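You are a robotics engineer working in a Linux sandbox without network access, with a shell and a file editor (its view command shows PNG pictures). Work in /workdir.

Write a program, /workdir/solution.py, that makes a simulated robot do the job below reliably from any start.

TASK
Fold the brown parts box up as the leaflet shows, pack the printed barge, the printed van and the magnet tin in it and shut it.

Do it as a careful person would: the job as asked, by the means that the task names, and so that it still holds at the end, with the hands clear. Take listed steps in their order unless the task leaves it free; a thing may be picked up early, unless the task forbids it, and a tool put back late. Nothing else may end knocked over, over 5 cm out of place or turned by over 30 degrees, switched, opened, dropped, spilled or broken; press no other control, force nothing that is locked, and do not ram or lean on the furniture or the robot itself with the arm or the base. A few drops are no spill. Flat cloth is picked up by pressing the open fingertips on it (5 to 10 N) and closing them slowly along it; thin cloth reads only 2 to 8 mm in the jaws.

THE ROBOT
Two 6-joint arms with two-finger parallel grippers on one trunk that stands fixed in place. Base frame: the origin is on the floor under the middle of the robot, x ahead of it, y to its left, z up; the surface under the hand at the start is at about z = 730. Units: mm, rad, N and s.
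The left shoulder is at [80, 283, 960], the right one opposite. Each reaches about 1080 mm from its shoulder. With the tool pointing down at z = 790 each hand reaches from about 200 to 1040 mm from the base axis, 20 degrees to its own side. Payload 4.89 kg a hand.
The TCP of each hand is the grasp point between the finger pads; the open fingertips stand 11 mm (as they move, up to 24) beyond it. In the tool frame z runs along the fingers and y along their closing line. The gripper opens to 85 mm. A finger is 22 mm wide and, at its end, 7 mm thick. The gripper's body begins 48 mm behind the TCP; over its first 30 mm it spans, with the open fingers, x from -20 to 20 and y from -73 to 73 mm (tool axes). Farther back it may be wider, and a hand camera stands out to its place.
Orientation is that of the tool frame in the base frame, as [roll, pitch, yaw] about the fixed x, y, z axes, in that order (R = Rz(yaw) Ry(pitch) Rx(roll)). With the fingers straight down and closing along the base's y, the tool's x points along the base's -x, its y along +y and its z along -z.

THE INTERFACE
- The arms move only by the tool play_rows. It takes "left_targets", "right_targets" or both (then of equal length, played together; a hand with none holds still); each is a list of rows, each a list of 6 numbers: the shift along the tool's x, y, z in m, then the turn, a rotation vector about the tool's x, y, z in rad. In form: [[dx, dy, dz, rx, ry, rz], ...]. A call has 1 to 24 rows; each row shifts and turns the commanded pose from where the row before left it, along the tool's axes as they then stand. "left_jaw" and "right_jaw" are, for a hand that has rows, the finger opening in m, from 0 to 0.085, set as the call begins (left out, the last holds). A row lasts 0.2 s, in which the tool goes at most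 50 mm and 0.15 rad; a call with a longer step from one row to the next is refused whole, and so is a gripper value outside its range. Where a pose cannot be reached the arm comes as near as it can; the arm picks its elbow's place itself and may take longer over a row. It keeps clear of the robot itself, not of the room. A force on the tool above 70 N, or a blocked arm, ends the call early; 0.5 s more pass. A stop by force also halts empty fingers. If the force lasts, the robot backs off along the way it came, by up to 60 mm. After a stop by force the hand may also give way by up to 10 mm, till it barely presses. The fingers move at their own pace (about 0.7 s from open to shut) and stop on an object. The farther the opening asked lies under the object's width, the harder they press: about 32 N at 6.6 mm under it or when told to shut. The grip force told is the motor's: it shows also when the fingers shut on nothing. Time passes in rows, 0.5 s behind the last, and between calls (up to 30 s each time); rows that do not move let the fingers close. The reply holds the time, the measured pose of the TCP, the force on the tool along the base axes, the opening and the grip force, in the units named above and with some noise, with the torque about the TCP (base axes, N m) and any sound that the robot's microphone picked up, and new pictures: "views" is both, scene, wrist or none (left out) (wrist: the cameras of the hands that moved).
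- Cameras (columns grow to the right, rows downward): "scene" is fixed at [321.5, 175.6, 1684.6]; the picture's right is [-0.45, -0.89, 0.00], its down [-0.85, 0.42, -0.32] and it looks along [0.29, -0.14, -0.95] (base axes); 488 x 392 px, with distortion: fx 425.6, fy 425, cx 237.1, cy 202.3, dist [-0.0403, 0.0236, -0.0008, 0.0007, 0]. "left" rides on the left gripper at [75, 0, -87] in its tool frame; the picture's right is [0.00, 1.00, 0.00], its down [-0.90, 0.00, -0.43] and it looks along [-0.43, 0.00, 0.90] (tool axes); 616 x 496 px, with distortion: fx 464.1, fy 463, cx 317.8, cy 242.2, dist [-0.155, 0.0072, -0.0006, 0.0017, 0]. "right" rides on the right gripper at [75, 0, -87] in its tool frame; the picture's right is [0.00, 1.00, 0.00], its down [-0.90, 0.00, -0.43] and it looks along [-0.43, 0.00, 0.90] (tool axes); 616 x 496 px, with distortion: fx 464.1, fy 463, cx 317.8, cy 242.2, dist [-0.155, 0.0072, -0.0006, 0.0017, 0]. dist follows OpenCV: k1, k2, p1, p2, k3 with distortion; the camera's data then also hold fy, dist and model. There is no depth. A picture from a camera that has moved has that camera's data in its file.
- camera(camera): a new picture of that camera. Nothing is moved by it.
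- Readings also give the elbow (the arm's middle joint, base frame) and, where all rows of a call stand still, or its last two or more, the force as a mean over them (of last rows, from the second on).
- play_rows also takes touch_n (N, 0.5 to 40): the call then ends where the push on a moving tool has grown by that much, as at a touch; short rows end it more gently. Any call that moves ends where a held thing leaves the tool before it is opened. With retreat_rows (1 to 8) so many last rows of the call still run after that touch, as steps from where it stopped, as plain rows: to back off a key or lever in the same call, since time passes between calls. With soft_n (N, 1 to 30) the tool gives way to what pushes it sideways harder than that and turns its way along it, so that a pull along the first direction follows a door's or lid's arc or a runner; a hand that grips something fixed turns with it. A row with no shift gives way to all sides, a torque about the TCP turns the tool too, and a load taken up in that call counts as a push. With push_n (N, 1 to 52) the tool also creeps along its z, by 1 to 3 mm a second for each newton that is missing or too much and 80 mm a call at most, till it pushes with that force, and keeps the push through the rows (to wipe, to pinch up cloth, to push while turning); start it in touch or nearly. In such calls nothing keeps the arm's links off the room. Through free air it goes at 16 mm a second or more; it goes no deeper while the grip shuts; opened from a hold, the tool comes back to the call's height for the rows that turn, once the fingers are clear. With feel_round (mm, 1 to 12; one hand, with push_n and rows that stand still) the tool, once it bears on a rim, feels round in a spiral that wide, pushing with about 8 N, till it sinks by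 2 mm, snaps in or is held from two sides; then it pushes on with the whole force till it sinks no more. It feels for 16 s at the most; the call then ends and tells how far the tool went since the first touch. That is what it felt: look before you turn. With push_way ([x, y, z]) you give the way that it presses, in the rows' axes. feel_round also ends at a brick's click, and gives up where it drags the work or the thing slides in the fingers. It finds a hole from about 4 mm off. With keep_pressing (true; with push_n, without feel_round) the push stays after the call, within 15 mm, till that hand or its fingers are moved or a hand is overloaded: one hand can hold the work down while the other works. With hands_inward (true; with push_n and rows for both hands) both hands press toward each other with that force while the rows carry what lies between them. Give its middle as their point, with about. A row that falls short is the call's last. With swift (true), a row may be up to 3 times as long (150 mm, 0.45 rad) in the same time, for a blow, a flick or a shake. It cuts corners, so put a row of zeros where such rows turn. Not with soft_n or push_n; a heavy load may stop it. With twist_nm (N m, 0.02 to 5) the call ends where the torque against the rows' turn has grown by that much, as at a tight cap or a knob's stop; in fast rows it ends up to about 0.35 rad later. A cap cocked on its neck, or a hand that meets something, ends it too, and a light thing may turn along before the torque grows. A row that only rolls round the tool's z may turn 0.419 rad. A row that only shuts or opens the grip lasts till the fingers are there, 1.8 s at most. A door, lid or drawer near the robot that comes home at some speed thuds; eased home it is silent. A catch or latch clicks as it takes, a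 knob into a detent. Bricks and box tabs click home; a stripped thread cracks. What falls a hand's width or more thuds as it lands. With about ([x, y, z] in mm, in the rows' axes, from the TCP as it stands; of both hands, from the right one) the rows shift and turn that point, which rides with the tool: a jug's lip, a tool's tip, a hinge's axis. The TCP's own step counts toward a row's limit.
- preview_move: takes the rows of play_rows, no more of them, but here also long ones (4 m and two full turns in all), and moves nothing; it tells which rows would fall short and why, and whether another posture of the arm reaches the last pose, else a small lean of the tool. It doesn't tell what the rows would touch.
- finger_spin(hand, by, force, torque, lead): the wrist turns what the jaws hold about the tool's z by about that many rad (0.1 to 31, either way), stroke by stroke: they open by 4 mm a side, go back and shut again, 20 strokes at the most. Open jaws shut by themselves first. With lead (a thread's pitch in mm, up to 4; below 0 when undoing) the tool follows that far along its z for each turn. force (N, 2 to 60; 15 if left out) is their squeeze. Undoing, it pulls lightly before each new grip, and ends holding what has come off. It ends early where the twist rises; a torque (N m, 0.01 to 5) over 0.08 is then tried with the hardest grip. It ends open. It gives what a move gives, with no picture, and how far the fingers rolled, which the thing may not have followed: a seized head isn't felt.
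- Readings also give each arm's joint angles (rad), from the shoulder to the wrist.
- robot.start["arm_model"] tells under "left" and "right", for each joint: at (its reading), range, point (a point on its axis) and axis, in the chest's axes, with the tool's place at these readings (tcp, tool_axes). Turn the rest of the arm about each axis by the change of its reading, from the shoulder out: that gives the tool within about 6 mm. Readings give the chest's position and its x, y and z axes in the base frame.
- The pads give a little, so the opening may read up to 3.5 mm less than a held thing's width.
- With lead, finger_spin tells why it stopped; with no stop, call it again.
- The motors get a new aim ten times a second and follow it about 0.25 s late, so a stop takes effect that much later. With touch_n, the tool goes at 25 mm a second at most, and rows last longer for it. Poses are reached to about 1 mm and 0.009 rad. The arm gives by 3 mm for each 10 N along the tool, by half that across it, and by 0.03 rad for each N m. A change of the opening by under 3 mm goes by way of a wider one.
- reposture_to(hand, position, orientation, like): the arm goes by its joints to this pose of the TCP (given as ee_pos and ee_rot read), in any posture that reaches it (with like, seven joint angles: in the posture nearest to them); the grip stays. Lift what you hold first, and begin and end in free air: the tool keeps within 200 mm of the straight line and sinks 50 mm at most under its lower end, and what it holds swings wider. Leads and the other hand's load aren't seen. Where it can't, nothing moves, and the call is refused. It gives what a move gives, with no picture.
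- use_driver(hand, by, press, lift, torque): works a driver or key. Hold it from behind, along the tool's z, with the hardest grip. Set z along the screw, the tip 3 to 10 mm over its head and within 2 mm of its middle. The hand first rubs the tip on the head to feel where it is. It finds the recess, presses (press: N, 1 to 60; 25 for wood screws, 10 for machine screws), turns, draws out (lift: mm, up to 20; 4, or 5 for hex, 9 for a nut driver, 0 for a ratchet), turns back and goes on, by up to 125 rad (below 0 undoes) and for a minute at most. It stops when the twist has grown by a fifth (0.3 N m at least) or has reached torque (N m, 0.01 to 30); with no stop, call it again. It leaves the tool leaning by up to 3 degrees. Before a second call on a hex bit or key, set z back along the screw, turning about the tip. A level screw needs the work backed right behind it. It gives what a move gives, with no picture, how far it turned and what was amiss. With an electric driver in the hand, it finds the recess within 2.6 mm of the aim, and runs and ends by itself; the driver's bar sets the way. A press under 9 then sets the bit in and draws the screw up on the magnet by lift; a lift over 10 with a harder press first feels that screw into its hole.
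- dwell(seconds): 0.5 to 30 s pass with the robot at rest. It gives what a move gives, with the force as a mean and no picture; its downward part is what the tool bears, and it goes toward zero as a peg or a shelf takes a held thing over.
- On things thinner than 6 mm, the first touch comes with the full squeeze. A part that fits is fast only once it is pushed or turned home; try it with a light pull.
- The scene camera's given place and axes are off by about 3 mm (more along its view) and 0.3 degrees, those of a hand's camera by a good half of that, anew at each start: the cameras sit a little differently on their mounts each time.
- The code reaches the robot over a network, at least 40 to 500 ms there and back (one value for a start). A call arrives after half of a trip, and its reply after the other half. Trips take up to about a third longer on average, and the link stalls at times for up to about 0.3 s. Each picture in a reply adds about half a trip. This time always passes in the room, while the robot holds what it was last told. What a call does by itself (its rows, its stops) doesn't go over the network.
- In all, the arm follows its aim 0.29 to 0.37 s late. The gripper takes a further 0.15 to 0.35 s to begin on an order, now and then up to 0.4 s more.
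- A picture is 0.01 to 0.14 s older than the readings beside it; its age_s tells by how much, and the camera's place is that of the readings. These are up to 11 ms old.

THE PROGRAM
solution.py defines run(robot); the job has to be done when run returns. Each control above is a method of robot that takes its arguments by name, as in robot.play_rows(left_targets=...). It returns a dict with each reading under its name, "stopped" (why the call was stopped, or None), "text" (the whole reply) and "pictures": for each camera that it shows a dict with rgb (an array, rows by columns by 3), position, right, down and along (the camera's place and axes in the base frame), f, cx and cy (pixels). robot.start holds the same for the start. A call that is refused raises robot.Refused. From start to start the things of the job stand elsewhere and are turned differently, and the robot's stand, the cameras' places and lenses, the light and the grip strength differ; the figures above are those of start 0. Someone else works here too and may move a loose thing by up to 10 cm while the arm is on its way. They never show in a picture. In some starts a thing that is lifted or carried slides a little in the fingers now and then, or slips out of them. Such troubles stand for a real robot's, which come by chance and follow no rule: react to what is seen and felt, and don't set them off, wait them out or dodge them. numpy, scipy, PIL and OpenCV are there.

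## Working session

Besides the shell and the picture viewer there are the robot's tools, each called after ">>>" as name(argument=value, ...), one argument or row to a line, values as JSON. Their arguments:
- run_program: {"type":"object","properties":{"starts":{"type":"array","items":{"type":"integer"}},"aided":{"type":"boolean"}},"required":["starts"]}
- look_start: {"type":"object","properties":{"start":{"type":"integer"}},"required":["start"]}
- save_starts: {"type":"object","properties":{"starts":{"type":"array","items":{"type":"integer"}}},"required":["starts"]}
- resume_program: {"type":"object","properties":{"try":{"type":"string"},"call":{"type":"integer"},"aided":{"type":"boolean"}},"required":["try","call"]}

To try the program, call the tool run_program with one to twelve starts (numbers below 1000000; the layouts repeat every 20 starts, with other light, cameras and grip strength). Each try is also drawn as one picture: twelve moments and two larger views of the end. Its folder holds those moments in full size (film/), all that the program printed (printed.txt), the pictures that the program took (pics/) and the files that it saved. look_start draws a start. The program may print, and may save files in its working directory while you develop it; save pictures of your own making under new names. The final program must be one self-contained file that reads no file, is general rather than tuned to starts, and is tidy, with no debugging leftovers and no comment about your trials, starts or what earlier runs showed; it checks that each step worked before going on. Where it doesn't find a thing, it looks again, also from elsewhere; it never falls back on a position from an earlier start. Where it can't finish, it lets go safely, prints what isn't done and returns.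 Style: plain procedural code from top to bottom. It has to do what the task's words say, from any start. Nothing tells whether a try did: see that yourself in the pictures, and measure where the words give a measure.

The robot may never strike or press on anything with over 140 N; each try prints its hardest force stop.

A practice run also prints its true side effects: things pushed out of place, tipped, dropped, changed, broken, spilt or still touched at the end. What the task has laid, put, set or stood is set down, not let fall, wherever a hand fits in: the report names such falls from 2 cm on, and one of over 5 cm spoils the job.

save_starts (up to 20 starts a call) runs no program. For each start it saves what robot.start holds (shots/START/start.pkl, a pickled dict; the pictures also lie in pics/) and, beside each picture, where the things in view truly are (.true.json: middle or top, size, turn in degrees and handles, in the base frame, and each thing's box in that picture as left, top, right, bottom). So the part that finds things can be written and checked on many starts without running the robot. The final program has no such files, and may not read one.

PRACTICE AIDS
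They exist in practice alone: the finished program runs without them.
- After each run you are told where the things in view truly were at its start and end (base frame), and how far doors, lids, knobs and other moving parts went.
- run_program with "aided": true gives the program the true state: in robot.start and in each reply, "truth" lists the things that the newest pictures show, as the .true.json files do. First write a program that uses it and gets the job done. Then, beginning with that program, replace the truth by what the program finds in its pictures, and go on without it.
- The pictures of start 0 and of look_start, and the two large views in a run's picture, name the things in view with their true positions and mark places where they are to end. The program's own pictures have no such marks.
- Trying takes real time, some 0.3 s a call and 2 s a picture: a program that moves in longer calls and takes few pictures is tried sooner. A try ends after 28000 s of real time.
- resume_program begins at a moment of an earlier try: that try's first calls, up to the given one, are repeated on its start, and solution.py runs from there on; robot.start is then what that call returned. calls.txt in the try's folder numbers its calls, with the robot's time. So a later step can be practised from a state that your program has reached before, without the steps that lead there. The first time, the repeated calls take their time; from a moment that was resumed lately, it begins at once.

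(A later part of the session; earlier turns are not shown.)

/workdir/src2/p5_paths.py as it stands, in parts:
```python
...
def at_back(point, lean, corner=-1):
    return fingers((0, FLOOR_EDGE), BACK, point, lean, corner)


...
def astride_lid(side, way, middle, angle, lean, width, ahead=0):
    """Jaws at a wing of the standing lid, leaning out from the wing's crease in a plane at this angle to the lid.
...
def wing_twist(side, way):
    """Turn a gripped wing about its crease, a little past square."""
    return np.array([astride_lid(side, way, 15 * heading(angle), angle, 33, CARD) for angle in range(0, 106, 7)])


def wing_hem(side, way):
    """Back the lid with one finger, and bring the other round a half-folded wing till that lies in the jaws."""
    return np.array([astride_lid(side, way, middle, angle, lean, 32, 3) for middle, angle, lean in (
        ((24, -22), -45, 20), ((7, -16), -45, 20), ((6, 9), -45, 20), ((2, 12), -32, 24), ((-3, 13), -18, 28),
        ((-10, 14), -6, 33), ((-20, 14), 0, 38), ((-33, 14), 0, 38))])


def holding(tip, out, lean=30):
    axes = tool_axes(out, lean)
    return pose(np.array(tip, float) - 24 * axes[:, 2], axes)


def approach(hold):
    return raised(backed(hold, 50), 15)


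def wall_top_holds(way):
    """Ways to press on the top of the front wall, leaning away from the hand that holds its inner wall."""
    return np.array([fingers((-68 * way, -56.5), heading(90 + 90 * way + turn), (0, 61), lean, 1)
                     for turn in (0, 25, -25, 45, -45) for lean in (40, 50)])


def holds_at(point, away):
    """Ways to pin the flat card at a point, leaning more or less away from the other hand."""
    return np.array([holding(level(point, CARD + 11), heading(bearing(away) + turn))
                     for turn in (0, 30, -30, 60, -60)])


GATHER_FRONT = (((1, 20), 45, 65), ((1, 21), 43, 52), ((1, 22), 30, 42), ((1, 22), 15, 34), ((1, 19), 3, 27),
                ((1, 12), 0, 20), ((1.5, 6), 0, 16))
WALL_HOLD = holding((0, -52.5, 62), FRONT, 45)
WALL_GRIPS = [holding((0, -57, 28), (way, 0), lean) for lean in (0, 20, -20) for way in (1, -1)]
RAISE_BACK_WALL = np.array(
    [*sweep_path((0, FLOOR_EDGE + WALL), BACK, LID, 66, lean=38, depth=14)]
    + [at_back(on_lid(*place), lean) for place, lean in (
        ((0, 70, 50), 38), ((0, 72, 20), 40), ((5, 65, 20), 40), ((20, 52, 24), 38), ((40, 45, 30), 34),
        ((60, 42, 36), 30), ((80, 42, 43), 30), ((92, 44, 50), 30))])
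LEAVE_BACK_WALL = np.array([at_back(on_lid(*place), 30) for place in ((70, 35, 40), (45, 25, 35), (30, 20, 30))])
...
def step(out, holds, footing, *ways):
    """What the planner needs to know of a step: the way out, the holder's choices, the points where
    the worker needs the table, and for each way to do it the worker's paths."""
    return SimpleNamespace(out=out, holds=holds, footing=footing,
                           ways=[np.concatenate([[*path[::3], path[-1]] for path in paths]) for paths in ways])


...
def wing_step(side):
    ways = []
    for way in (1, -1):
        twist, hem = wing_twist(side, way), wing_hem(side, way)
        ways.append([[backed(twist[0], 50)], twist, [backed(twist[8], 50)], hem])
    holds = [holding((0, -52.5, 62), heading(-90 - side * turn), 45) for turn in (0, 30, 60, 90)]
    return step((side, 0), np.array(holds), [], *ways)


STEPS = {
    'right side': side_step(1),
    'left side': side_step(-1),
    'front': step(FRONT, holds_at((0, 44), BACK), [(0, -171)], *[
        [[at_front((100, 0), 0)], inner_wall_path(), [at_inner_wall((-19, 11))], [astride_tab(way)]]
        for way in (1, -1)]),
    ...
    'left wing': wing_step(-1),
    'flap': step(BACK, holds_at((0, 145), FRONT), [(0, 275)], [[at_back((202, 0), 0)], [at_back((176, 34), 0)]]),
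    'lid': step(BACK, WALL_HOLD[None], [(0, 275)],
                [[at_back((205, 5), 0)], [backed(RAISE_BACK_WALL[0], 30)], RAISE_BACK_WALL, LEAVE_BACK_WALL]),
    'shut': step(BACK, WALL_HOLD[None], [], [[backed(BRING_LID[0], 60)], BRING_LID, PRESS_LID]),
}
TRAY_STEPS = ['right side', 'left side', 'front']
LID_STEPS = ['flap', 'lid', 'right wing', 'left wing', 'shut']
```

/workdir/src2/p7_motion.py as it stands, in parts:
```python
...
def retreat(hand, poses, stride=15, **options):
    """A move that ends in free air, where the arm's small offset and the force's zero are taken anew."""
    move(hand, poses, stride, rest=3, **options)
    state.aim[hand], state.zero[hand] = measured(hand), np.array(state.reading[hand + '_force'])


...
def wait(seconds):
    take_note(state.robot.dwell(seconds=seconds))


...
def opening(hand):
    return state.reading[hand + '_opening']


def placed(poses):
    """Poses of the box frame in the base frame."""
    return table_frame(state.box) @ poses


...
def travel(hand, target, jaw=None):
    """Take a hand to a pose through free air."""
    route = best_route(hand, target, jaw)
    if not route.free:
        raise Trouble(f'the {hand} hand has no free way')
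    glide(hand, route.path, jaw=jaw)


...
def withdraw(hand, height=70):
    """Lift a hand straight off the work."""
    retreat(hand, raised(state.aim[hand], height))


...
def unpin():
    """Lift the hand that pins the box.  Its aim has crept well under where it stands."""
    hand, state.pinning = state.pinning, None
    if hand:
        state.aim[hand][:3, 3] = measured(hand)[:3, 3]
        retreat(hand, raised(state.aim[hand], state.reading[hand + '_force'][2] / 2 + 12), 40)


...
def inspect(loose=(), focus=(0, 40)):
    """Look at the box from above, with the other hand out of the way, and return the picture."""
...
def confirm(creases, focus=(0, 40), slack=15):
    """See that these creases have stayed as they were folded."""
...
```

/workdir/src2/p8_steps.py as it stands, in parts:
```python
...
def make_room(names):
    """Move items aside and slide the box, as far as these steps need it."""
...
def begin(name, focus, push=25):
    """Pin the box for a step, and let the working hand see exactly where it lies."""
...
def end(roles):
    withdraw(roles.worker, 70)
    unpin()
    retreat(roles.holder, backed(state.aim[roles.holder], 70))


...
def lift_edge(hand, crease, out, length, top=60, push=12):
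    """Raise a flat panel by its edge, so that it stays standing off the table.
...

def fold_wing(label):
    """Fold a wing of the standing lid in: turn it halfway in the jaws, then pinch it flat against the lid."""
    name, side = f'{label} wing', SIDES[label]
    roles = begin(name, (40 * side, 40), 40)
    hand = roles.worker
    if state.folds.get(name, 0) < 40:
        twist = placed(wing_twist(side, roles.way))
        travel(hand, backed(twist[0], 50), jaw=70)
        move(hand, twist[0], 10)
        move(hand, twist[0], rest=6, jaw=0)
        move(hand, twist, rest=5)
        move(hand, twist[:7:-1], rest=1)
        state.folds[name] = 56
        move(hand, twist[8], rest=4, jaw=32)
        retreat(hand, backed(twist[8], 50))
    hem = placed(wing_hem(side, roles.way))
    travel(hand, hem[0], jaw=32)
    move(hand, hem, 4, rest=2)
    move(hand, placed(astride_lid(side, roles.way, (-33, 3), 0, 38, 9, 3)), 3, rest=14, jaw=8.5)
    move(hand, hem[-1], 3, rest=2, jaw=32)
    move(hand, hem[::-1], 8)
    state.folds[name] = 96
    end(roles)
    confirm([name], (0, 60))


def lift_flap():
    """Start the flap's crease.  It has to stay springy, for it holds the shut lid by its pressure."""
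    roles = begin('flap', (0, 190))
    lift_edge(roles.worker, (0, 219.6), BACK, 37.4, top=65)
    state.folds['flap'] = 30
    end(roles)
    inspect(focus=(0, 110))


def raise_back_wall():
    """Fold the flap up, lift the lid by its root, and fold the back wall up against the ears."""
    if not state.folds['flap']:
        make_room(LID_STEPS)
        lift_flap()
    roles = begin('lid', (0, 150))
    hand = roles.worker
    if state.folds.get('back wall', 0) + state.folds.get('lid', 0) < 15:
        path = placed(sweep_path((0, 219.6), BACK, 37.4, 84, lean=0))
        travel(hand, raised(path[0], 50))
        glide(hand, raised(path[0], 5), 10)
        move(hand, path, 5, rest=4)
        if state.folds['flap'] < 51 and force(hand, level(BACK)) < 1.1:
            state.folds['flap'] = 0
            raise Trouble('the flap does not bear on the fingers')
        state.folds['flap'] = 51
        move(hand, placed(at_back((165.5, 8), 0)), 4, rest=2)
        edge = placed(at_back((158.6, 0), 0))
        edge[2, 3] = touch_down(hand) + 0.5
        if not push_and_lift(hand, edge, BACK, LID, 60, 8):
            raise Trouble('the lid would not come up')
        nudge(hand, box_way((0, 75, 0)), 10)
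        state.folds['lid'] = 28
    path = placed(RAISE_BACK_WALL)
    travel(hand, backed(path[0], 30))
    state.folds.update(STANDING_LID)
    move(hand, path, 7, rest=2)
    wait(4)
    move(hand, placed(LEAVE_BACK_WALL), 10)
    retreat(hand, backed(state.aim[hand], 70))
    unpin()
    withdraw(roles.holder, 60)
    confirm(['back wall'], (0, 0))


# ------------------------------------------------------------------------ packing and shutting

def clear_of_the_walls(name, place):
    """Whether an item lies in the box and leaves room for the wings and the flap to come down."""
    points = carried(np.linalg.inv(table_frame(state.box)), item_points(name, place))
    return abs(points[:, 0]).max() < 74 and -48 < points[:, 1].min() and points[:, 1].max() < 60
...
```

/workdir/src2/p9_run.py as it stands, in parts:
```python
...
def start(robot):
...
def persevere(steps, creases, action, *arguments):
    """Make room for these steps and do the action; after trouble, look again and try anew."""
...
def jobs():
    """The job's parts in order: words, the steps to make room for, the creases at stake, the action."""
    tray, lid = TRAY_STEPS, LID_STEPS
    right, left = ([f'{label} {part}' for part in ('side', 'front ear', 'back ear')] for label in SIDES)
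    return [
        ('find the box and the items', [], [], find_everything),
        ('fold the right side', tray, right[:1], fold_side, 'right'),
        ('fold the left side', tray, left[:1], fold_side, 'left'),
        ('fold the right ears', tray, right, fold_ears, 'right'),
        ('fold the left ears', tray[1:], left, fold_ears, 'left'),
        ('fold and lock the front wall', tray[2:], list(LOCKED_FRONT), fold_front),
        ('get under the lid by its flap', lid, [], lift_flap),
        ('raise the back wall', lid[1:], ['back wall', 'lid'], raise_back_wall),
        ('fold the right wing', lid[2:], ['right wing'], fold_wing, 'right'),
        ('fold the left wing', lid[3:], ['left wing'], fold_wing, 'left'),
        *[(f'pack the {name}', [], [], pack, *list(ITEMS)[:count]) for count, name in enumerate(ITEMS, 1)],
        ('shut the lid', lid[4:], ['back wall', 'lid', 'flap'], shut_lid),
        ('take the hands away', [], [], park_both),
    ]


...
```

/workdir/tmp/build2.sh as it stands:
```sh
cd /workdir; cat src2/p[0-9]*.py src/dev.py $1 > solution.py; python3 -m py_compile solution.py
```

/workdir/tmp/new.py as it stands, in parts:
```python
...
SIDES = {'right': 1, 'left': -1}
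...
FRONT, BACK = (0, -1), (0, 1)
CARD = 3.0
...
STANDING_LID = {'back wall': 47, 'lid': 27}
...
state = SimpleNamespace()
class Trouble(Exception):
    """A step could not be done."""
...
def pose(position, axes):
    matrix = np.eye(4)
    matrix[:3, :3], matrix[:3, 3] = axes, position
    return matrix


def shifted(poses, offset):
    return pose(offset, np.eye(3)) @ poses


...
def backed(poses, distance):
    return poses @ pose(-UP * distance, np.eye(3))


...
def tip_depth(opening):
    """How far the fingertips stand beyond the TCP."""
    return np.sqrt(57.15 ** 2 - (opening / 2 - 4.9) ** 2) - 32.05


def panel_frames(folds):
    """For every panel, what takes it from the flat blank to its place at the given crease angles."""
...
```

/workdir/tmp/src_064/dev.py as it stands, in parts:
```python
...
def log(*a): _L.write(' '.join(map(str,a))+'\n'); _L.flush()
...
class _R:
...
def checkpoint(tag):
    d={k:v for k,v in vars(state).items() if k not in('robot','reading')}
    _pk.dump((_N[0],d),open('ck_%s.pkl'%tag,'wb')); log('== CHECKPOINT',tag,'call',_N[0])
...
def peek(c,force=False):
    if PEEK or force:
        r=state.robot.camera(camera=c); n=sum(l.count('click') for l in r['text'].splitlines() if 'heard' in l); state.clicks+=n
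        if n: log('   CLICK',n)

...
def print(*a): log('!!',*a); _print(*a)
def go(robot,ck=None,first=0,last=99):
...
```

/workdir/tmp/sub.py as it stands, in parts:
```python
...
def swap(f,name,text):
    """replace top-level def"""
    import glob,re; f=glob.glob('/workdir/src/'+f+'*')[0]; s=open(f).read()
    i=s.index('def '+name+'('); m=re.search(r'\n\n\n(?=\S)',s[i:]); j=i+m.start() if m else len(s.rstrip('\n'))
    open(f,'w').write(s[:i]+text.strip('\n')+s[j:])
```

```bash
cd /workdir && cat > tmp/w3.py <<'E'
from w1 import sub,swap
swap('p5_paths.py','wing_hem','''
def wing_hem(side, way):
    """Back the lid with one finger, and bring the other round a half-folded wing."""
    return np.array([astride_lid(side, way, middle, angle, lean, 32, 3) for middle, angle, lean in (
        ((24, -22), -45, 20), ((7, -16), -45, 20), ((6, 9), -45, 20), ((2, 12), -32, 24), ((-3, 13), -18, 28),
        ((-9, 14), -6, 33))])


def wing_pinch(side, way):
    """Slide the jaws on till the wing lies in them, press it flat, and let it go: the poses and the openings."""
    return [(astride_lid(side, way, middle, 0, 38, width, 3), width)
            for middle, width in (((-14, 9), 22), ((-33, 9), 22), ((-33, 2.5), 8.5), ((-33, 18), 72))]


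def astride_flap(wall, lid, flap, way, tip=(16, 0), width=CARD):
    """Jaws across the flap, with their middle at a point (outward, inward) from its crease."""
    middle = np.array([0, 219.6 + tip[0] + tip_depth(width), CARD / 2 + tip[1]])
    return panel_frames({'back wall': wall, 'lid': lid, 'flap': flap})['flap'] @ pose(
        middle, [[way, 0, 0], [0, 0, -1], [0, way, 0]])


def under_flap(way):
    """Bring one finger in along the table under the flap's raised edge, and the other over it."""
    last = astride_flap(0, 0, 55, way, (16, 13), 30)
    return np.array([shifted(last, offset) for offset in ((0, 33, 45), (0, 33, -4), (0, 15, -4), (0, 0, 0))])


def lid_lift(way):
    """Swing the flat lid up by its gripped flap."""
    return np.array([astride_flap(0, lid, max(55 - lid, 22), way) for lid in range(0, 61, 5)])


def flap_twist(way):
    """Turn the gripped flap square to the standing lid, which is drawn back a little to make room for the wrist."""
    return np.array([astride_flap(*folds, way, (14, 0)) for folds in np.linspace((47, 27, 25), (28, 14, 88), 10)])
''')
sub('p5_paths.py',"[backed(twist[8], 50)], hem])","[backed(twist[8], 50)], hem,\n                     [backed(wing_pinch(side, way)[-1][0], distance) for distance in (0, 60)]])")
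sub('p5_paths.py',"""    'lid': step(BACK, WALL_HOLD[None], [(0, 275)],
                [[at_back((205, 5), 0)], [backed(RAISE_BACK_WALL[0], 30)], RAISE_BACK_WALL, LEAVE_BACK_WALL]),
""","""    'lid': step(BACK, WALL_HOLD[None], [(0, 275)], *[
        [under_flap(way)[:2], lid_lift(way), [backed(RAISE_BACK_WALL[0], 30)], RAISE_BACK_WALL, LEAVE_BACK_WALL]
        for way in (1, -1)]),
    'flap': step(BACK, WALL_HOLD[None], [], *[
        [[backed(flap_twist(way)[0], 50)], flap_twist(way), [backed(astride_flap(47, 27, 45, way), 50)]]
        for way in (1, -1)]),
""")
sub('p5_paths.py',"    'flap': step(BACK, holds_at((0, 145), FRONT), [(0, 275)], [[at_back((202, 0), 0)], [at_back((176, 34), 0)]]),","    'edge': step(BACK, holds_at((0, 145), FRONT), [(0, 275)], [[at_back((202, 0), 0)], [at_back((176, 34), 0)]]),")
sub('p5_paths.py',"LID_STEPS = ['flap', 'lid', 'right wing', 'left wing', 'shut']","LID_STEPS = ['edge', 'lid', 'right wing', 'left wing', 'flap', 'shut']")
swap('p8_steps.py','fold_wing','''
def lift_lid_edge():
    """Tip the flap's edge up off the table, so that the lid can be picked up by it."""
    roles = begin('edge', (0, 190))
    lift_edge(roles.worker, (0, 219.6), BACK, 37.4, top=55)
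    state.folds['flap'] = 25
    end(roles)
    inspect(focus=(0, 110))
''')
swap('p8_steps.py','lift_flap','''
def holds_card(hand):
    return 1.2 < opening(hand) < 2 * CARD


def pick_lid_up(hand, way):
    """Grip the flat lid by its flap and swing it up, so that it stays standing off the table."""
    approach_path, path = placed(under_flap(way)), placed(lid_lift(way))
    travel(hand, approach_path[0], jaw=30)
    move(hand, approach_path, 4, rest=1)
    move(hand, path[0], 3, rest=5, jaw=0)
    if not holds_card(hand):
        state.folds['flap'] = 0
        raise Trouble('the fingers missed the flap')
    move(hand, [*path, *path[:5:-1]], 10, rest=1)
    state.folds['lid'] = 28
    move(hand, state.aim[hand], rest=4, jaw=40)
    retreat(hand, backed(state.aim[hand], 50))
''')
swap('p8_steps.py','raise_back_wall','''
def raise_back_wall():
    """Pick the lid up, get behind it, and fold the back wall up against the ears."""
    if not state.folds['flap']:
        make_room(LID_STEPS)
        lift_lid_edge()
    roles = begin('lid', (0, 150))
    hand = roles.worker
    if state.folds.get('back wall', 0) + state.folds.get('lid', 0) < 15:
        pick_lid_up(hand, roles.way)
    path = placed(RAISE_BACK_WALL)
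    travel(hand, backed(path[0], 30), jaw=0)
    state.folds.update(STANDING_LID)
    move(hand, path, 7, rest=2)
    wait(4)
    move(hand, placed(LEAVE_BACK_WALL), 10)
    retreat(hand, backed(state.aim[hand], 70))
    unpin()
    withdraw(roles.holder, 60)
    confirm(['back wall'], (0, 0))


def twist_panel(hand, name, path, way_back):
    """Grip a panel of the standing lid, turn it along a path, ease it back, and let it go."""
    travel(hand, backed(path[0], 50), jaw=70)
    move(hand, path[0], 10)
    move(hand, path[0], rest=6, jaw=0)
    if holds_card(hand):
        move(hand, path, 10, rest=5)
    if not holds_card(hand):
        raise Trouble(f'the fingers do not hold the {name}')
    move(hand, way_back, 10, rest=1)
    move(hand, state.aim[hand], rest=4, jaw=40)
    retreat(hand, backed(state.aim[hand], 50))


def fold_wing(label):
    """Fold a wing of the standing lid in: turn it halfway in the jaws, then pinch it flat against the lid."""
    name, side = f'{label} wing', SIDES[label]
    roles = begin(name, (40 * side, 40), 40)
    hand = roles.worker
    if state.folds.get(name, 0) < 40:
        path = placed(wing_twist(side, roles.way))
        twist_panel(hand, name, path, path[:7:-1])
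        state.folds[name] = 56
    path = placed(wing_hem(side, roles.way))
    travel(hand, path[0], jaw=32)
    move(hand, path, 4)
    widths = []
    for (place, width), rest in zip(wing_pinch(side, roles.way), (3, 2, 14, 3)):
        move(hand, placed(place), 4, rest=rest, jaw=width)
        widths.append(opening(hand))
    retreat(hand, backed(state.aim[hand], 60))
    if min(widths) > 13:
        raise Trouble(f'the {name} jams in the jaws')
    state.folds[name] = 96
    end(roles)
    confirm([name], (0, 60), 25)


def fold_flap():
    """Fold the flap in.  It has to stay springy, for it holds the shut lid by its pressure."""
    roles = begin('flap', (0, 60))
    way_back = [astride_flap(*folds, roles.way, (14, 0)) for folds in np.linspace((28, 14, 88), (52, 30, 45), 8)]
    twist_panel(roles.worker, 'flap', placed(flap_twist(roles.way)), placed(np.array(way_back)))
    state.folds['flap'] = 51
    end(roles)
    confirm(['back wall'], (0, 0))
''')
sub('p9_run.py',"('get under the lid by its flap', lid, [], lift_flap)","('lift the edge of the lid', lid, [], lift_lid_edge)")
sub('p9_run.py',"fold_wing, 'left'),\n","fold_wing, 'left'),\n        ('fold the flap', lid[4:], ['back wall', 'lid'], fold_flap),\n")
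sub('p9_run.py',"('shut the lid', lid[4:]","('shut the lid', lid[5:]")
E
cd tmp && python3 w3.py && cd .. && cat > dev/w1.py <<'E'

import sys as _sys
_move=move
def move(hand,*a,**k):
    r=_move(hand,*a,**k)
    if _sys._getframe(1).f_code.co_name in('fold_wing','twist_panel','pick_lid_up') and k.get('rest',0)>0 and 'jaw' not in k or k.get('jaw') in (22,8.5,72): peek('scene')
    return r
def run(robot):
    for n in ('lid','right wing','left wing','flap'):
        STEPS[n].holds=shifted(STEPS[n].holds,np.array([0,10,-48]))
    LID_STEPS.pop()
    global TRIES
    TRIES=2
    robot=_R(robot); start(robot)
    try:
        for i,job in enumerate(jobs()):
            if i in (0,6,7,8,9,10):
                persevere(*job[1:]); checkpoint('j%d'%i)
    except Exception:
        log(_tb.format_exc())
    raise RuntimeError('experiment only')
E
sh tmp/build2.sh dev/w1.py; cat src2/p[0-9]*.py > tmp/new.py; python3 - <<'E'
import sys; sys.path.insert(0,'/workdir/tmp')
import new as S, numpy as np
np.set_printoptions(suppress=True,precision=2)
for w in (1,-1): print(np.linalg.det(S.under_flap(w)[0][:3,:3]), S.under_flap(w)[-1][:3,2:].T, S.flap_twist(w)[-1][:3,2:].T)
E
grep -n "'flap'" src2/p6_plan.py src2/p7_motion.py src2/p3_vision.py; OMP_NUM_THREADS=1 timeout 25 python3 tmp/w2.py
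```

```text
1.0 [[  0.    -0.57  -0.82]
 [  0.   232.01  41.89]] [[  0.     0.64  -0.77]
 [  0.   160.21 128.18]]
1.0 [[  0.    -0.57  -0.82]
 [  0.   232.01  41.89]] [[  0.     0.64  -0.77]
 [  0.   160.21 128.18]]
059_start143 [530. 199. 177.] [ 0. 90. 40.] [(47, 'r', 1), (70, 'r', 1), (51, 'r', 1), (25, 'l', -1), (54, 'r', 1), (27, 'r', 1)] 10s
059_start153 [406.  35. 300.] [-15.   0.  20.] [(24, 'l', 1), (10, 'l', -1), (51, 'r', 1), (51, 'l', 1), (52, 'l', 1), (27, 'l', 1)] 11s
059_start155 [ 464. -313.  347.] [   0. -135.   20.] [(47, 'l', 1), (76, 'l', -1), (11, 'r', -1), (8, 'l', 1), (3, 'l', 1), (27, 'l', 1)] 19s
059_start159 [676.  25.  52.] [0. 0. 0.] [(47, 'l', 1), (7, 'l', 1), (80, 'l', -1), (53, 'r', 1), (7, 'l', 1), (7, 'l', 1)] 0s
059_start101 [496. -74. 313.] [-60. -45.   0.] [(36, 'l', 1), (10, 'l', 1), (52, 'r', 1), (59, 'l', 1), (12, 'l', -1), (12, 'l', 1)] 4s
```

```bash
cd /workdir && sed -n '/^def fit_box/,/^def search_box/p' src2/p3_vision.py; grep -h "CAM.*inspect\|fit \|PLACE" runs/066_start{159,101}/log.txt | tail -22 | cut -c1-150
```

```text
def fit_box(picture, place, folds, loose=()):
    """Fit the box to its silhouette, and tell how well its edge agrees.

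    The place comes from the firm part of the outline.  The `loose` creases then keep their angles
    unless the picture speaks against them; a half raised lid is always fitted.
    """
    near = picture['position'][2] < state.table + 700
    view = top_view(picture, carried(table_frame(place), (0, 50, 0)), 270, 1.0 if near else 0.6)
    colour = colours(view, silhouette(view, place, folds))
    if colour is None or (colour.card - colour.table).sum() < 0.2:
        return SimpleNamespace(place=place, folds=folds, agreement=0.0)
    evidence = card_evidence(view, colour)
    springy = ['lid'] if 0 < folds.get('lid', 0) < 60 else []
    names = [*loose, *(name for name in springy if name not in loose)]
    angles = expected = np.array([folds.get(name, 0) for name in names], float)
    tolls = np.array([200 * (name not in springy) for name in names]) * view.scale ** 2
    turns = np.eye(len(names))
    strides = np.diag([1, 1, 0.35])
    strides[2, :2] = heading(place[2]) * 0.3

    def outline(place, angles):
        return silhouette(view, place, {**folds, **dict(zip(names, angles))})

    def merit(angles):
        return evidence[outline(place, angles)].sum() - tolls @ np.minimum(abs(angles - expected) / 8, 1)

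    for _ in range(2 if names else 1):
        inside, firm = outline(place, angles), evidence.copy()
        for turn in np.vstack([turns, -turns]) * 8:
            firm[grown(opened(outline(place, angles + turn) != inside, 1), 8 * view.scale)] = 0
        place = climb(lambda trial: firm[outline(trial, angles)].sum(), np.array(place, float), strides, 2)
        choices = [[angle, *(range(0, 91, 18) if name in loose else ())] for name, angle in zip(names, expected)]
        angles = climb(merit, max(np.array(list(product(*choices))), key=merit), 2 * turns, 12)
    inside = outline(place, angles)
    within = evidence[grown(inside, -1 * view.scale) & ~grown(inside, -5 * view.scale)]
    beyond = evidence[grown(inside, 5 * view.scale) & ~grown(inside, 1 * view.scale)]
    agreement = (within.sum() - beyond.sum()) / (abs(within).sum() + abs(beyond).sum() + 200)
    return SimpleNamespace(place=place, folds={**folds, **dict(zip(names, angles))},
                           agreement=agreement, colour=colour)


   fit 0.37 [558.6  -4.9 313.9] {} 0.1s
   fit 0.96 [560.6 -10.6 313.9] {} 0.1s
   fit 0.96 [559.1  -7.9 313.9] {} 0.1s
   fit 0.97 [557.6  -7.1 313.9] {} 0.1s
   fit 0.80 [565.9  -9.6 314.2] {} 0.2s
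   PLACE [499.5 -69.4 313.9] [-60. -60.   0.] 1s
31 CAM right look_from<look_down<inspect 
   fit 0.94 [506.2 -63.7 313.9] {} 0.1s
   PLACE [491.2 -63.7 313.9] [-15.   0.   0.] 0s
41 CAM right look_from<look_down<inspect 
   fit 0.94 [490.8 -63.4 313.4] {} 0.1s
   fit 0.94 [488.1 -63.  313.3] {} 0.1s
67 CAM right look_from<look_down<inspect lf=30
   fit 0.94 [491.7 -62.4 313.2] {} 0.1s
   fit 0.93 [488.5 -62.4 313.4] {} 0.1s
100 CAM right look_from<look_down<inspect bw=51 fw=1 l=27 lf=50
   fit 0.73 [485.5 -69.4 312.3] {'bw': 46} 0.2s
   fit 0.71 [478.4 -75.7 312.7] {'bw': 43} 0.2s
   PLACE [485.5 -69.4 312.3] [0. 0. 0.] 0s
   fit 0.86 [486.3 -67.8 313.2] {} 0.1s
147 CAM right look_from<look_down<inspect bw=46 fw=1 l=21 lf=49 rlw=55
   fit 0.88 [485.  -68.8 314.8] {'rw': 48} 0.2s
```

>>> run_program(
  starts=[110,101,122,153],
  aided=true,
)

```text
start 110: the program crashed; ended at 166 s after 77 calls; force stops 1, the hardest at 70 N; side effects: order box flap is still touched; picture: runs/067_start110/film.png
truly, at the start (base frame, mm): brown parts box middle [593.0, 105.0, 731.0], turned 13.0 degrees; printed barge middle [396.0, 168.0, 739.0], turned -114.0 degrees; brown parts box inside top [593.0, 106.0, 733.0], turned 13.0 degrees; printed van middle [754.0, -138.0, 739.0], turned 134.0 degrees; magnet tin middle [766.0, -24.0, 738.0], turned 137.0 degrees; brown parts box lid middle [556.0, 264.0, 731.0], turned to -0.0 degrees (shut 90.0, open 0.0); brown parts box lid flap middle [539.0, 336.0, 731.0], turned to 0.0 degrees (shut 90.0, open 0.0); brown parts box left front ear middle [512.0, -4.0, 731.0], turned to -0.0 degrees (shut 90.0, open 0.0); brown parts box inner wall middle [624.0, -28.0, 731.0], turned to 0.0 degrees (shut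 90.0, open 0.0); brown parts box left lid wing middle [465.0, 245.0, 731.0], turned to 0.0 degrees (shut 90.0, open 0.0); brown parts box right lid wing middle [647.0, 287.0, 731.0], turned to 0.0 degrees (shut 90.0, open 0.0); brown parts box back wall middle [574.0, 187.0, 731.0], turned to -0.0 degrees (shut 90.0, open 0.0); brown parts box wall top middle [619.0, -3.0, 731.0], turned to -0.0 degrees (shut 90.0, open 0.0); brown parts box left back ear middle [473.0, 162.0, 731.0], turned to 0.0 degrees (shut 90.0, open 0.0); brown parts box front wall middle [613.0, 22.0, 731.0], turned to -0.0 degrees (shut 90.0, open 0.0); brown parts box right back ear middle [676.0, 210.0, 731.0], turned to 0.0 degrees (shut 90.0, open 0.0)
truly, at the end (base frame, mm): brown parts box middle [340.0, 350.0, 845.0], turned 13.0 degrees; printed barge middle [341.0, 267.0, 739.0], turned -166.0 degrees; brown parts box inside top [340.0, 350.0, 847.0], turned 13.0 degrees; printed van middle [754.0, -138.0, 739.0], turned 134.0 degrees; magnet tin middle [766.0, -24.0, 738.0], turned 137.0 degrees; brown parts box lid flap middle [310.0, 479.0, 1038.0], turned to 33.5 degrees (shut 90.0, open 0.0); brown parts box lid middle [317.0, 448.0, 973.0], turned to 4.4 degrees (shut 90.0, open 0.0); brown parts box right lid wing middle [408.0, 471.0, 975.0], turned to 0.2 degrees (shut 90.0, open 0.0); brown parts box left lid wing middle [226.0, 428.0, 976.0], turned to 0.3 degrees (shut 90.0, open 0.0); brown parts box back wall middle [328.0, 404.0, 909.0], turned to 3.9 degrees (shut 90.0, open 0.0); brown parts box right back ear middle [428.0, 429.0, 907.0], turned to 0.0 degrees (shut 90.0, open 0.0); brown parts box left back ear middle [226.0, 380.0, 908.0], turned to 0.0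 degrees (shut 90.0, open 0.0); brown parts box right side middle [441.0, 374.0, 844.0], turned to 0.2 degrees (shut 90.0, open 0.0); brown parts box left side middle [239.0, 326.0, 845.0], turned to 0.2 degrees (shut 90.0, open 0.0); brown parts box front wall middle [353.0, 295.0, 783.0], turned to 2.2 degrees (shut 90.0, open 0.0); brown parts box right front ear middle [455.0, 317.0, 780.0], turned to 1.1 degrees (shut 90.0, open 0.0)
truly, parts that move: brown parts box lid turns from 90 (shut) to 0 (open) degrees: -0 at the start, -0 to 4.4 on the way, 4.4 at the end; brown parts box lid flap turns from 90 (shut) to 0 (open) degrees: 0 at the start, 0 to 52.2 on the way, 33.5 at the end; brown parts box left front ear turns from 90 (shut) to 0 (open) degrees: -0 at the start, -0 to 3.6 on the way, 1.2 at the end; brown parts box inner wall turns from 90 (shut) to 0 (open) degrees: 0 at the start, 0 to 5 on the way, 2.7 at the end; brown parts box left lid wing turns from 90 (shut) to 0 (open) degrees: 0 at the start, 0 to 0.3 on the way, 0.3 at the end; brown parts box right lid wing turns from 90 (shut) to 0 (open) degrees: 0 at the start, 0 to 0.3 on the way, 0.2 at the end; brown parts box back wall turns from 90 (shut) to 0 (open) degrees: -0 at the start, -0.1 to 3.9 on the way, 3.9 at the end; brown parts box wall top turns from 90 (shut) to 0 (open) degrees: -0 at the start, -0 to 4.5 on the way, 2.9 at the end
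raise_back_wall: stopped in row 6 (right hand): the force on the tool passed its limit at 70 N (the readings are from after the stop); the commanded pose is now the measured one
Traceback (most recent call last):
  File "solution.py", line 2244, in run
    raise RuntimeError('experiment only')
RuntimeError: experiment only

start 101: the program crashed; ended at 337 s after 128 calls; force stops 0; side effects: none; picture: runs/067_start101/film.png
truly, at the start (base frame, mm): brown parts box middle [558.0, -9.0, 731.0], turned -46.0 degrees; printed barge middle [360.0, 94.0, 739.0], turned 172.0 degrees; brown parts box inside top [559.0, -7.0, 733.0], turned -46.0 degrees; printed van middle [674.0, -198.0, 739.0], turned -97.0 degrees; magnet tin middle [844.0, -260.0, 738.0], turned -115.0 degrees; brown parts box left lid wing middle [613.0, 174.0, 731.0], turned to 0.0 degrees (shut 90.0, open 0.0); brown parts box left back ear middle [546.0, 124.0, 731.0], turned to 0.0 degrees (shut 90.0, open 0.0); brown parts box lid middle [676.0, 105.0, 731.0], turned to -0.0 degrees (shut 90.0, open 0.0); brown parts box lid flap middle [729.0, 157.0, 731.0], turned to 0.0 degrees (shut 90.0, open 0.0); brown parts box back wall middle [619.0, 50.0, 731.0], turned to -0.0 degrees (shut 90.0, open 0.0); brown parts box left side middle [486.0, 66.0, 731.0], turned to 0.0 degrees (shut 90.0, open 0.0); parts box leaflet middle [838.0, 245.0, 863.0], turned -44.0 degrees; brown parts box right front ear middle [568.0, -144.0, 731.0], turned to -0.0 degrees (shut 90.0, open 0.0); brown parts box inner wall middle [460.0, -103.0, 731.0], turned to 0.0 degrees (shut 90.0, open 0.0); brown parts box right lid wing middle [742.0, 39.0, 731.0], turned to 0.0 degrees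 (shut 90.0, open 0.0); brown parts box wall top middle [479.0, -85.0, 731.0], turned to -0.0 degrees (shut 90.0, open 0.0)
truly, at the end (base frame, mm): brown parts box middle [491.0, -64.0, 731.0], turned -46.0 degrees; printed barge middle [360.0, 94.0, 739.0], turned 172.0 degrees; brown parts box inside top [492.0, -63.0, 733.0], turned -46.0 degrees; printed van middle [674.0, -198.0, 739.0], turned -97.0 degrees; magnet tin middle [844.0, -260.0, 738.0], turned -115.0 degrees; brown parts box back wall middle [552.0, -6.0, 734.0], turned to 5.2 degrees (shut 90.0, open 0.0); brown parts box right side middle [563.0, -139.0, 732.0], turned to 0.2 degrees (shut 90.0, open 0.0); brown parts box lid middle [608.0, 48.0, 743.0], turned to 2.5 degrees (shut 90.0, open 0.0); brown parts box left side middle [419.0, 11.0, 732.0], turned to 0.2 degrees (shut 90.0, open 0.0); brown parts box front wall middle [430.0, -122.0, 732.0], turned to 1.0 degrees (shut 90.0, open 0.0); brown parts box right back ear middle [623.0, -81.0, 732.0], turned to 0.0 degrees (shut 90.0, open 0.0); brown parts box left back ear middle [480.0, 69.0, 732.0], turned to 0.0 degrees (shut 90.0, open 0.0); brown parts box wall top middle [411.0, -140.0, 732.0], turned to -0.0 degrees (shut 90.0, open 0.0); brown parts box right lid wing middle [675.0, -18.0, 744.0], turned to 0.3 degrees (shut 90.0, open 0.0); brown parts box left lid wing middle [546.0, 118.0, 744.0], turned to 0.2 degrees (shut 90.0, open 0.0); brown parts box right front ear middle [500.0, -199.0, 732.0], turned to 1.2 degrees (shut 90.0, open 0.0)
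truly, parts that move: brown parts box left lid wing turns from 90 (shut) to 0 (open) degrees: 0 at the start, 0 to 0.3 on the way, 0.2 at the end; brown parts box left back ear turns from 90 (shut) to 0 (open) degrees: 0 at the start, 0 to 0 on the way, 0 at the end; brown parts box lid turns from 90 (shut) to 0 (open) degrees: -0 at the start, -0 to 14 on the way, 2.5 at the end; brown parts box lid flap turns from 90 (shut) to 0 (open) degrees: 0 at the start, 0 to 54.1 on the way, 18.9 at the end; brown parts box back wall turns from 90 (shut) to 0 (open) degrees: -0 at the start, -0.1 to 10.7 on the way, 5.2 at the end; brown parts box left side turns from 90 (shut) to 0 (open) degrees: 0 at the start, 0 to 0.2 on the way, 0.2 at the end; brown parts box right front ear turns from 90 (shut) to 0 (open) degrees: -0 at the start, -0 to 3.4 on the way, 1.2 at the end; brown parts box inner wall turns from 90 (shut) to 0 (open) degrees: 0 at the start, 0 to 0 on the way, -0 at the end
raise_back_wall: the back wall did not stay folded
raise_back_wall: the back wall did not stay folded
Traceback (most recent call last):
  File "solution.py", line 2244, in run
    raise RuntimeError('experiment only')
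RuntimeError: experiment only

start 122: the program crashed; ended at 454 s after 163 calls; force stops 0; side effects: none; picture: runs/067_start122/film.png
truly, at the start (base frame, mm): brown parts box middle [553.0, -80.0, 731.0], turned -48.0 degrees; printed barge middle [508.0, 214.0, 739.0], turned -103.0 degrees; brown parts box inside top [554.0, -78.0, 733.0], turned -48.0 degrees; printed van middle [780.0, -126.0, 739.0], turned -110.0 degrees; magnet tin middle [693.0, -239.0, 738.0], turned -47.0 degrees; brown parts box left lid wing middle [614.0, 101.0, 731.0], turned to 0.0 degrees (shut 90.0, open 0.0); brown parts box left back ear middle [546.0, 54.0, 731.0], turned to 0.0 degrees (shut 90.0, open 0.0); parts box leaflet middle [777.0, 238.0, 863.0], turned -31.0 degrees; brown parts box left side middle [484.0, -2.0, 731.0], turned to 0.0 degrees (shut 90.0, open 0.0); brown parts box right front ear middle [558.0, -215.0, 731.0], turned to -0.0 degrees (shut 90.0, open 0.0); brown parts box lid middle [675.0, 29.0, 731.0], turned to -0.0 degrees (shut 90.0, open 0.0); brown parts box back wall middle [616.0, -23.0, 731.0], turned to -0.0 degrees (shut 90.0, open 0.0); brown parts box lid flap middle [730.0, 79.0, 731.0], turned to 0.0 degrees (shut 90.0, open 0.0); brown parts box inner wall middle [452.0, -170.0, 731.0], turned to -0.0 degrees (shut 90.0, open 0.0); brown parts box wall top middle [471.0, -153.0, 731.0], turned to -0.0 degrees (shut 90.0, open 0.0); brown parts box right side middle [623.0, -157.0, 731.0], turned to 0.0 degrees (shut 90.0, open 0.0)
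truly, at the end (base frame, mm): brown parts box middle [506.0, -116.0, 731.0], turned -63.0 degrees; printed barge middle [508.0, 214.0, 739.0], turned -103.0 degrees; brown parts box inside top [508.0, -115.0, 733.0], turned -63.0 degrees; printed van middle [780.0, -126.0, 739.0], turned -110.0 degrees; magnet tin middle [693.0, -239.0, 738.0], turned -47.0 degrees; brown parts box back wall middle [581.0, -77.0, 734.0], turned to 5.2 degrees (shut 90.0, open 0.0); brown parts box lid middle [651.0, -42.0, 745.0], turned to 4.6 degrees (shut 90.0, open 0.0); brown parts box left side middle [459.0, -23.0, 732.0], turned to 0.2 degrees (shut 90.0, open 0.0); brown parts box right side middle [554.0, -208.0, 732.0], turned to 0.1 degrees (shut 90.0, open 0.0); brown parts box front wall middle [431.0, -154.0, 732.0], turned to 1.0 degrees (shut 90.0, open 0.0); brown parts box left back ear middle [534.0, 15.0, 732.0], turned to 0.0 degrees (shut 90.0, open 0.0); brown parts box right back ear middle [628.0, -170.0, 732.0], turned to 0.1 degrees (shut 90.0, open 0.0); brown parts box wall top middle [408.0, -166.0, 732.0], turned to -0.0 degrees (shut 90.0, open 0.0); brown parts box left lid wing middle [611.0, 43.0, 746.0], turned to 0.3 degrees (shut 90.0, open 0.0); brown parts box right lid wing middle [696.0, -124.0, 746.0], turned to 0.2 degrees (shut 90.0, open 0.0); brown parts box left front ear middle [382.0, -63.0, 732.0], turned to 1.3 degrees (shut 90.0, open 0.0)
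truly, parts that move: brown parts box left lid wing turns from 90 (shut) to 0 (open) degrees: 0 at the start, 0 to 0.3 on the way, 0.3 at the end; brown parts box left back ear turns from 90 (shut) to 0 (open) degrees: 0 at the start, 0 to 0 on the way, 0 at the end; brown parts box left side turns from 90 (shut) to 0 (open) degrees: 0 at the start, 0 to 0.2 on the way, 0.2 at the end; brown parts box right front ear turns from 90 (shut) to 0 (open) degrees: -0 at the start, -0 to 3.5 on the way, 1.3 at the end; brown parts box lid turns from 90 (shut) to 0 (open) degrees: -0 at the start, -0 to 19.1 on the way, 4.6 at the end; brown parts box back wall turns from 90 (shut) to 0 (open) degrees: -0 at the start, -0.1 to 10.2 on the way, 5.2 at the end; brown parts box lid flap turns from 90 (shut) to 0 (open) degrees: 0 at the start, 0 to 52.2 on the way, 18.5 at the end; brown parts box inner wall turns from 90 (shut) to 0 (open) degrees: -0 at the start, -0 to -0 on the way, -0 at the end
raise_back_wall: the back wall did not stay folded
raise_back_wall: the back wall did not stay folded
Traceback (most recent call last):
  File "solution.py", line 2244, in run
    raise RuntimeError('experiment only')
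RuntimeError: experiment only

start 153: the program crashed; ended at 336 s after 132 calls; force stops 0; side effects: none; picture: runs/067_start153/film.png
truly, at the start (base frame, mm): brown parts box middle [403.0, 25.0, 731.0], turned -79.0 degrees; printed barge middle [413.0, 232.0, 739.0], turned -52.0 degrees; brown parts box inside top [404.0, 25.0, 733.0], turned -79.0 degrees; printed van middle [350.0, -232.0, 739.0], turned -60.0 degrees; magnet tin middle [505.0, -166.0, 738.0], turned -91.0 degrees; parts box leaflet middle [803.0, 69.0, 863.0], turned -88.0 degrees; vat film leaflet middle [814.0, -420.0, 863.0], turned -90.0 degrees; brown parts box left lid wing middle [548.0, 148.0, 731.0], turned to 0.0 degrees (shut 90.0, open 0.0); brown parts box lid flap middle [636.0, 70.0, 731.0], turned to 0.0 degrees (shut 90.0, open 0.0); yellow tray middle [455.0, -425.0, 742.0], turned -90.0 degrees; brown parts box lid middle [563.0, 56.0, 731.0], turned to -0.0 degrees (shut 90.0, open 0.0); brown parts box left back ear middle [465.0, 143.0, 731.0], turned to 0.0 degrees (shut 90.0, open 0.0); brown parts box right lid wing middle [583.0, -36.0, 731.0], turned to 0.0 degrees (shut 90.0, open 0.0); brown parts box right back ear middle [504.0, -62.0, 731.0], turned to 0.0 degrees (shut 90.0, open 0.0); brown parts box back wall middle [485.0, 41.0, 731.0], turned to -0.0 degrees (shut 90.0, open 0.0); brown parts box right side middle [422.0, -78.0, 731.0], turned to 0.0 degrees (shut 90.0, open 0.0)
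truly, at the end (base frame, mm): brown parts box middle [405.0, 16.0, 732.0], turned -58.0 degrees; printed barge middle [413.0, 232.0, 739.0], turned -52.0 degrees; brown parts box inside top [407.0, 17.0, 733.0], turned -58.0 degrees; printed van middle [350.0, -232.0, 739.0], turned -60.0 degrees; magnet tin middle [505.0, -166.0, 738.0], turned -91.0 degrees; brown parts box inner wall middle [291.0, -56.0, 732.0], turned to -0.0 degrees (shut 90.0, open 0.0); brown parts box wall top middle [312.0, -43.0, 732.0], turned to -0.0 degrees (shut 90.0, open 0.0); brown parts box front wall middle [334.0, -29.0, 732.0], turned to 0.0 degrees (shut 90.0, open 0.0); brown parts box right front ear middle [388.0, -118.0, 732.0], turned to 0.0 degrees (shut 90.0, open 0.0); brown parts box left front ear middle [277.0, 58.0, 732.0], turned to 0.0 degrees (shut 90.0, open 0.0); brown parts box right side middle [461.0, -72.0, 732.0], turned to 0.2 degrees (shut 90.0, open 0.0); brown parts box left side middle [350.0, 104.0, 732.0], turned to 0.2 degrees (shut 90.0, open 0.0); brown parts box back wall middle [477.0, 61.0, 732.0], turned to -0.1 degrees (shut 90.0, open 0.0); brown parts box right back ear middle [532.0, -27.0, 732.0], turned to 0.1 degrees (shut 90.0, open 0.0); brown parts box left back ear middle [421.0, 149.0, 732.0], turned to 0.1 degrees (shut 90.0, open 0.0); brown parts box lid middle [543.0, 103.0, 731.0], turned to 0.1 degrees (shut 90.0, open 0.0)
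truly, parts that move: brown parts box left lid wing turns from 90 (shut) to 0 (open) degrees: 0 at the start, 0 to 0.3 on the way, 0.3 at the end; brown parts box lid flap turns from 90 (shut) to 0 (open) degrees: 0 at the start, 0 to 52.7 on the way, 24 at the end; brown parts box lid turns from 90 (shut) to 0 (open) degrees: -0 at the start, -0 to 0.1 on the way, 0.1 at the end; brown parts box left back ear turns from 90 (shut) to 0 (open) degrees: 0 at the start, 0 to 0.1 on the way, 0.1 at the end; brown parts box right lid wing turns from 90 (shut) to 0 (open) degrees: 0 at the start, 0 to 0.3 on the way, 0.3 at the end; brown parts box right back ear turns from 90 (shut) to 0 (open) degrees: 0 at the start, 0 to 0.1 on the way, 0.1 at the end; brown parts box back wall turns from 90 (shut) to 0 (open) degrees: -0 at the start, -0.1 to -0 on the way, -0.1 at the end; brown parts box right side turns from 90 (shut) to 0 (open) degrees: 0 at the start, 0 to 0.2 on the way, 0.2 at the end
raise_back_wall: the box is not where it was seen
raise_back_wall: the box is not where it was seen
Traceback (most recent call last):
  File "solution.py", line 2244, in run
    raise RuntimeError('experiment only')
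RuntimeError: experiment only
```

```bash
cd /workdir; for s in 110 101 122 153; do echo == $s; sed -n '/CHECKPOINT j6/,$p' runs/067_start$s/log.txt | grep 'CAM\|!!\|stopped\|short\|CHECK\|Error\|fit .*[wl].: ' | sed 's/ l[bf]e=[-0-9]*//g; s/ r[bf]e=[-0-9]*//g; s/ fw=[0-9]//; s/CAM [a-z]* //; s/look_from<//; s/look_down<//; s/\[.*\]//' | cut -c1-110; done
```

```text
== 110
== CHECKPOINT j6 call 53
63 begin<raise_back_wall 
67 pick_lid_up<raise_back_wall l=3 lf=32
68 148s pick_lid_up<raise_back_wall l  op3.0 stopped in row 6 (right hand): the force on the tool passed its l
!! raise_back_wall: stopped in row 6 (right hand): the force on the tool passed its limit at 70 N (the reading
77 look_again bw=4 l=4 lf=34
KeyError: 'back wall'
== 101
== CHECKPOINT j6 call 57
65 begin<raise_back_wall 
71 pick_lid_up<raise_back_wall l=3 lf=32
75 pick_lid_up<raise_back_wall l=5 lf=30
98 inspect bw=6 l=2
   fit 0.70  {'bw': -8} 0.2s
   fit 0.68  {'bw': -11} 0.2s
!! raise_back_wall: the back wall did not stay folded
101 look_again 
   fit 0.70  {'bw': -3, 'l': 18} 0.2s
104 inspect bw=6 l=2 lf=19
   fit 0.92  {'bw': -8, 'l': 23} 0.2s
112 begin<raise_back_wall bw=6 l=3
   fit 0.69  {'bw': -8, 'l': 29} 0.3s
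   fit 0.84  {'bw': -8, 'l': 23} 0.2s
128 inspect bw=5 l=2
   fit 0.70  {'bw': -12} 0.2s
   fit 0.71  {'bw': -13} 0.2s
!! raise_back_wall: the back wall did not stay folded
== 122
== CHECKPOINT j6 call 77
85 begin<raise_back_wall 
91 pick_lid_up<raise_back_wall l=4 lf=33
95 pick_lid_up<raise_back_wall l=6 lf=31
116 inspect bw=5 l=4
   fit 0.75  {'bw': -8} 0.2s
   fit 0.79  {'bw': -1} 0.2s
!! raise_back_wall: the back wall did not stay folded
120 look_again 
   fit 0.53  {'bw': 1, 'l': 6} 0.2s
   fit 0.54  {'bw': 3, 'l': 1} 0.2s
124 inspect bw=5 l=4 lf=18
   fit 0.92  {'bw': -1, 'l': 13} 0.2s
132 begin<raise_back_wall bw=5 l=4
   fit 0.88  {'bw': -1, 'l': 13} 0.2s
138 pick_lid_up<raise_back_wall l=4 lf=22
142 pick_lid_up<raise_back_wall l=6 lf=31
163 inspect bw=5 l=5
   fit 0.76  {'bw': -11} 0.2s
   fit 0.62  {'bw': 47} 0.2s
!! raise_back_wall: the back wall did not stay folded
== 153
== CHECKPOINT j6 call 97
103 275s pin<begin<raise_back_wall r  op0.0  right hand out of reach, approached as far as the arm can: row 1 
!! raise_back_wall: the box is not where it was seen
111 look_again 
   fit 0.76  {'bw': 0, 'l': 0} 0.2s
114 inspect 
   fit 0.96  {'bw': 0, 'l': 0} 0.2s
119 locate_items 
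124 locate_items lf=24
130 331s pin<begin<raise_back_wall r  op0.2  right hand out of reach, approached as far as the arm can: row 1 
!! raise_back_wall: the box is not where it was seen
```

```bash
cd /workdir && for s in 110 101; do grep -A1 "pick_lid_up" runs/067_start$s/log.txt | grep -v '^--' | head -12 | cut -c1-120; done; grep -B4 -A1 "out of reach" runs/067_start153/log.txt | head -8 | cut -c1-260; grep PLACE runs/067_start153/log.txt; ls runs/067_start101/pics | head -30 | tr '\n' ' '
```

```text
66 146s pick_lid_up<raise_back_wall l [  2.7 231.9  41.8] F[-0.8  1.  -0.6] op29.7 
67 CAM scene pick_lid_up<raise_back_wall l=3 lf=32
68 148s pick_lid_up<raise_back_wall l [ -0.  238.   34.8] F[-0.5  0.7  1.2] op3.0 stopped in row 6 (right hand): the for
!! raise_back_wall: stopped in row 6 (right hand): the force on the tool passed its limit at 70 N (the readings are from
70 177s pick_lid_up<raise_back_wall l [ -0.1 233.   40.2] F[-0.2  0.3  0. ] op30.0 
71 CAM scene pick_lid_up<raise_back_wall l=3 lf=32
72 180s pick_lid_up<raise_back_wall l [ -1.3 236.3  31.2] F[ -0.1 -16.2  -0.1] op2.6 
73 186s pick_lid_up<raise_back_wall l [ -0.  192.2 125.9] F[-2.  -0.9 -2.1] op2.6 
74 188s pick_lid_up<raise_back_wall l [ -0.4 224.   89.4] F[  0.2 -10.   -4.1] op2.6 
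75 CAM scene pick_lid_up<raise_back_wall fw=4 lfe=3 l=5 lf=30 rfe=3
76 192s pick_lid_up<raise_back_wall l [ -0.6 221.2  88.4] F[-0.2  0.1  0.3] op40.0 
77 195s retreat<pick_lid_up<raise_back_wall l [ -0.4 258.1 131.3] F[0.  0.  0.1] op40.0 
82 201s retreat<glide<travel l [ -0.9 291.5 156.8] F[0.1 0.6 0.2] op0.0 
== CHECKPOINT j6 call 97
99 265s retreat<glide<travel l [-443.7  164.9  323.1] F[ 0.2 -0.4  0. ] op85.4 
101 270s retreat<glide<travel r [ -1.7 -96.   81.4] F[0.5 0.3 1.4] op0.0 
102 274s pin<begin<raise_back_wall r [  0.3 -59.1  31.1] F[ 0.2  0.2 -0.5] op0.0 
103 275s pin<begin<raise_back_wall r [  0.3 -59.2  31.2] F[ 0.5 -0.5  0.5] op0.0  right hand out of reach, approached as far as the arm can: row 1 (row 1: the arm would meet the robot's body; short by 0.0 mm and 0.0 rad)
!! raise_back_wall: the box is not where it was seen
--
   ITEMS ['barge'] barge (array([-0.3, -0.5]), -2)
   PLACE [388.1  10.2 300.9] [-15. -15.  20.] 16s
   PLACE [419.6   0.1 312.2] [ 30. -15.  20.] 5s
   PLACE [405.8  16.  301.9] [0. 0. 0.] 1s
000_left.json 000_left.png 000_right.json 000_right.png 000_scene.json 000_scene.png 009_scene.json 009_scene.png 013_right.json 013_right.png 018_right.json 018_right.png 026_left.json 026_left.png 030_scene.json 030_scene.png 042_right.json 042_right.png 053_left.json 053_left.png 077_right.json 077_right.png 087_left.json 087_left.png 095_scene.json 095_scene.png 100_scene.json 100_scene.png 127_right.json 127_right.png 
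```

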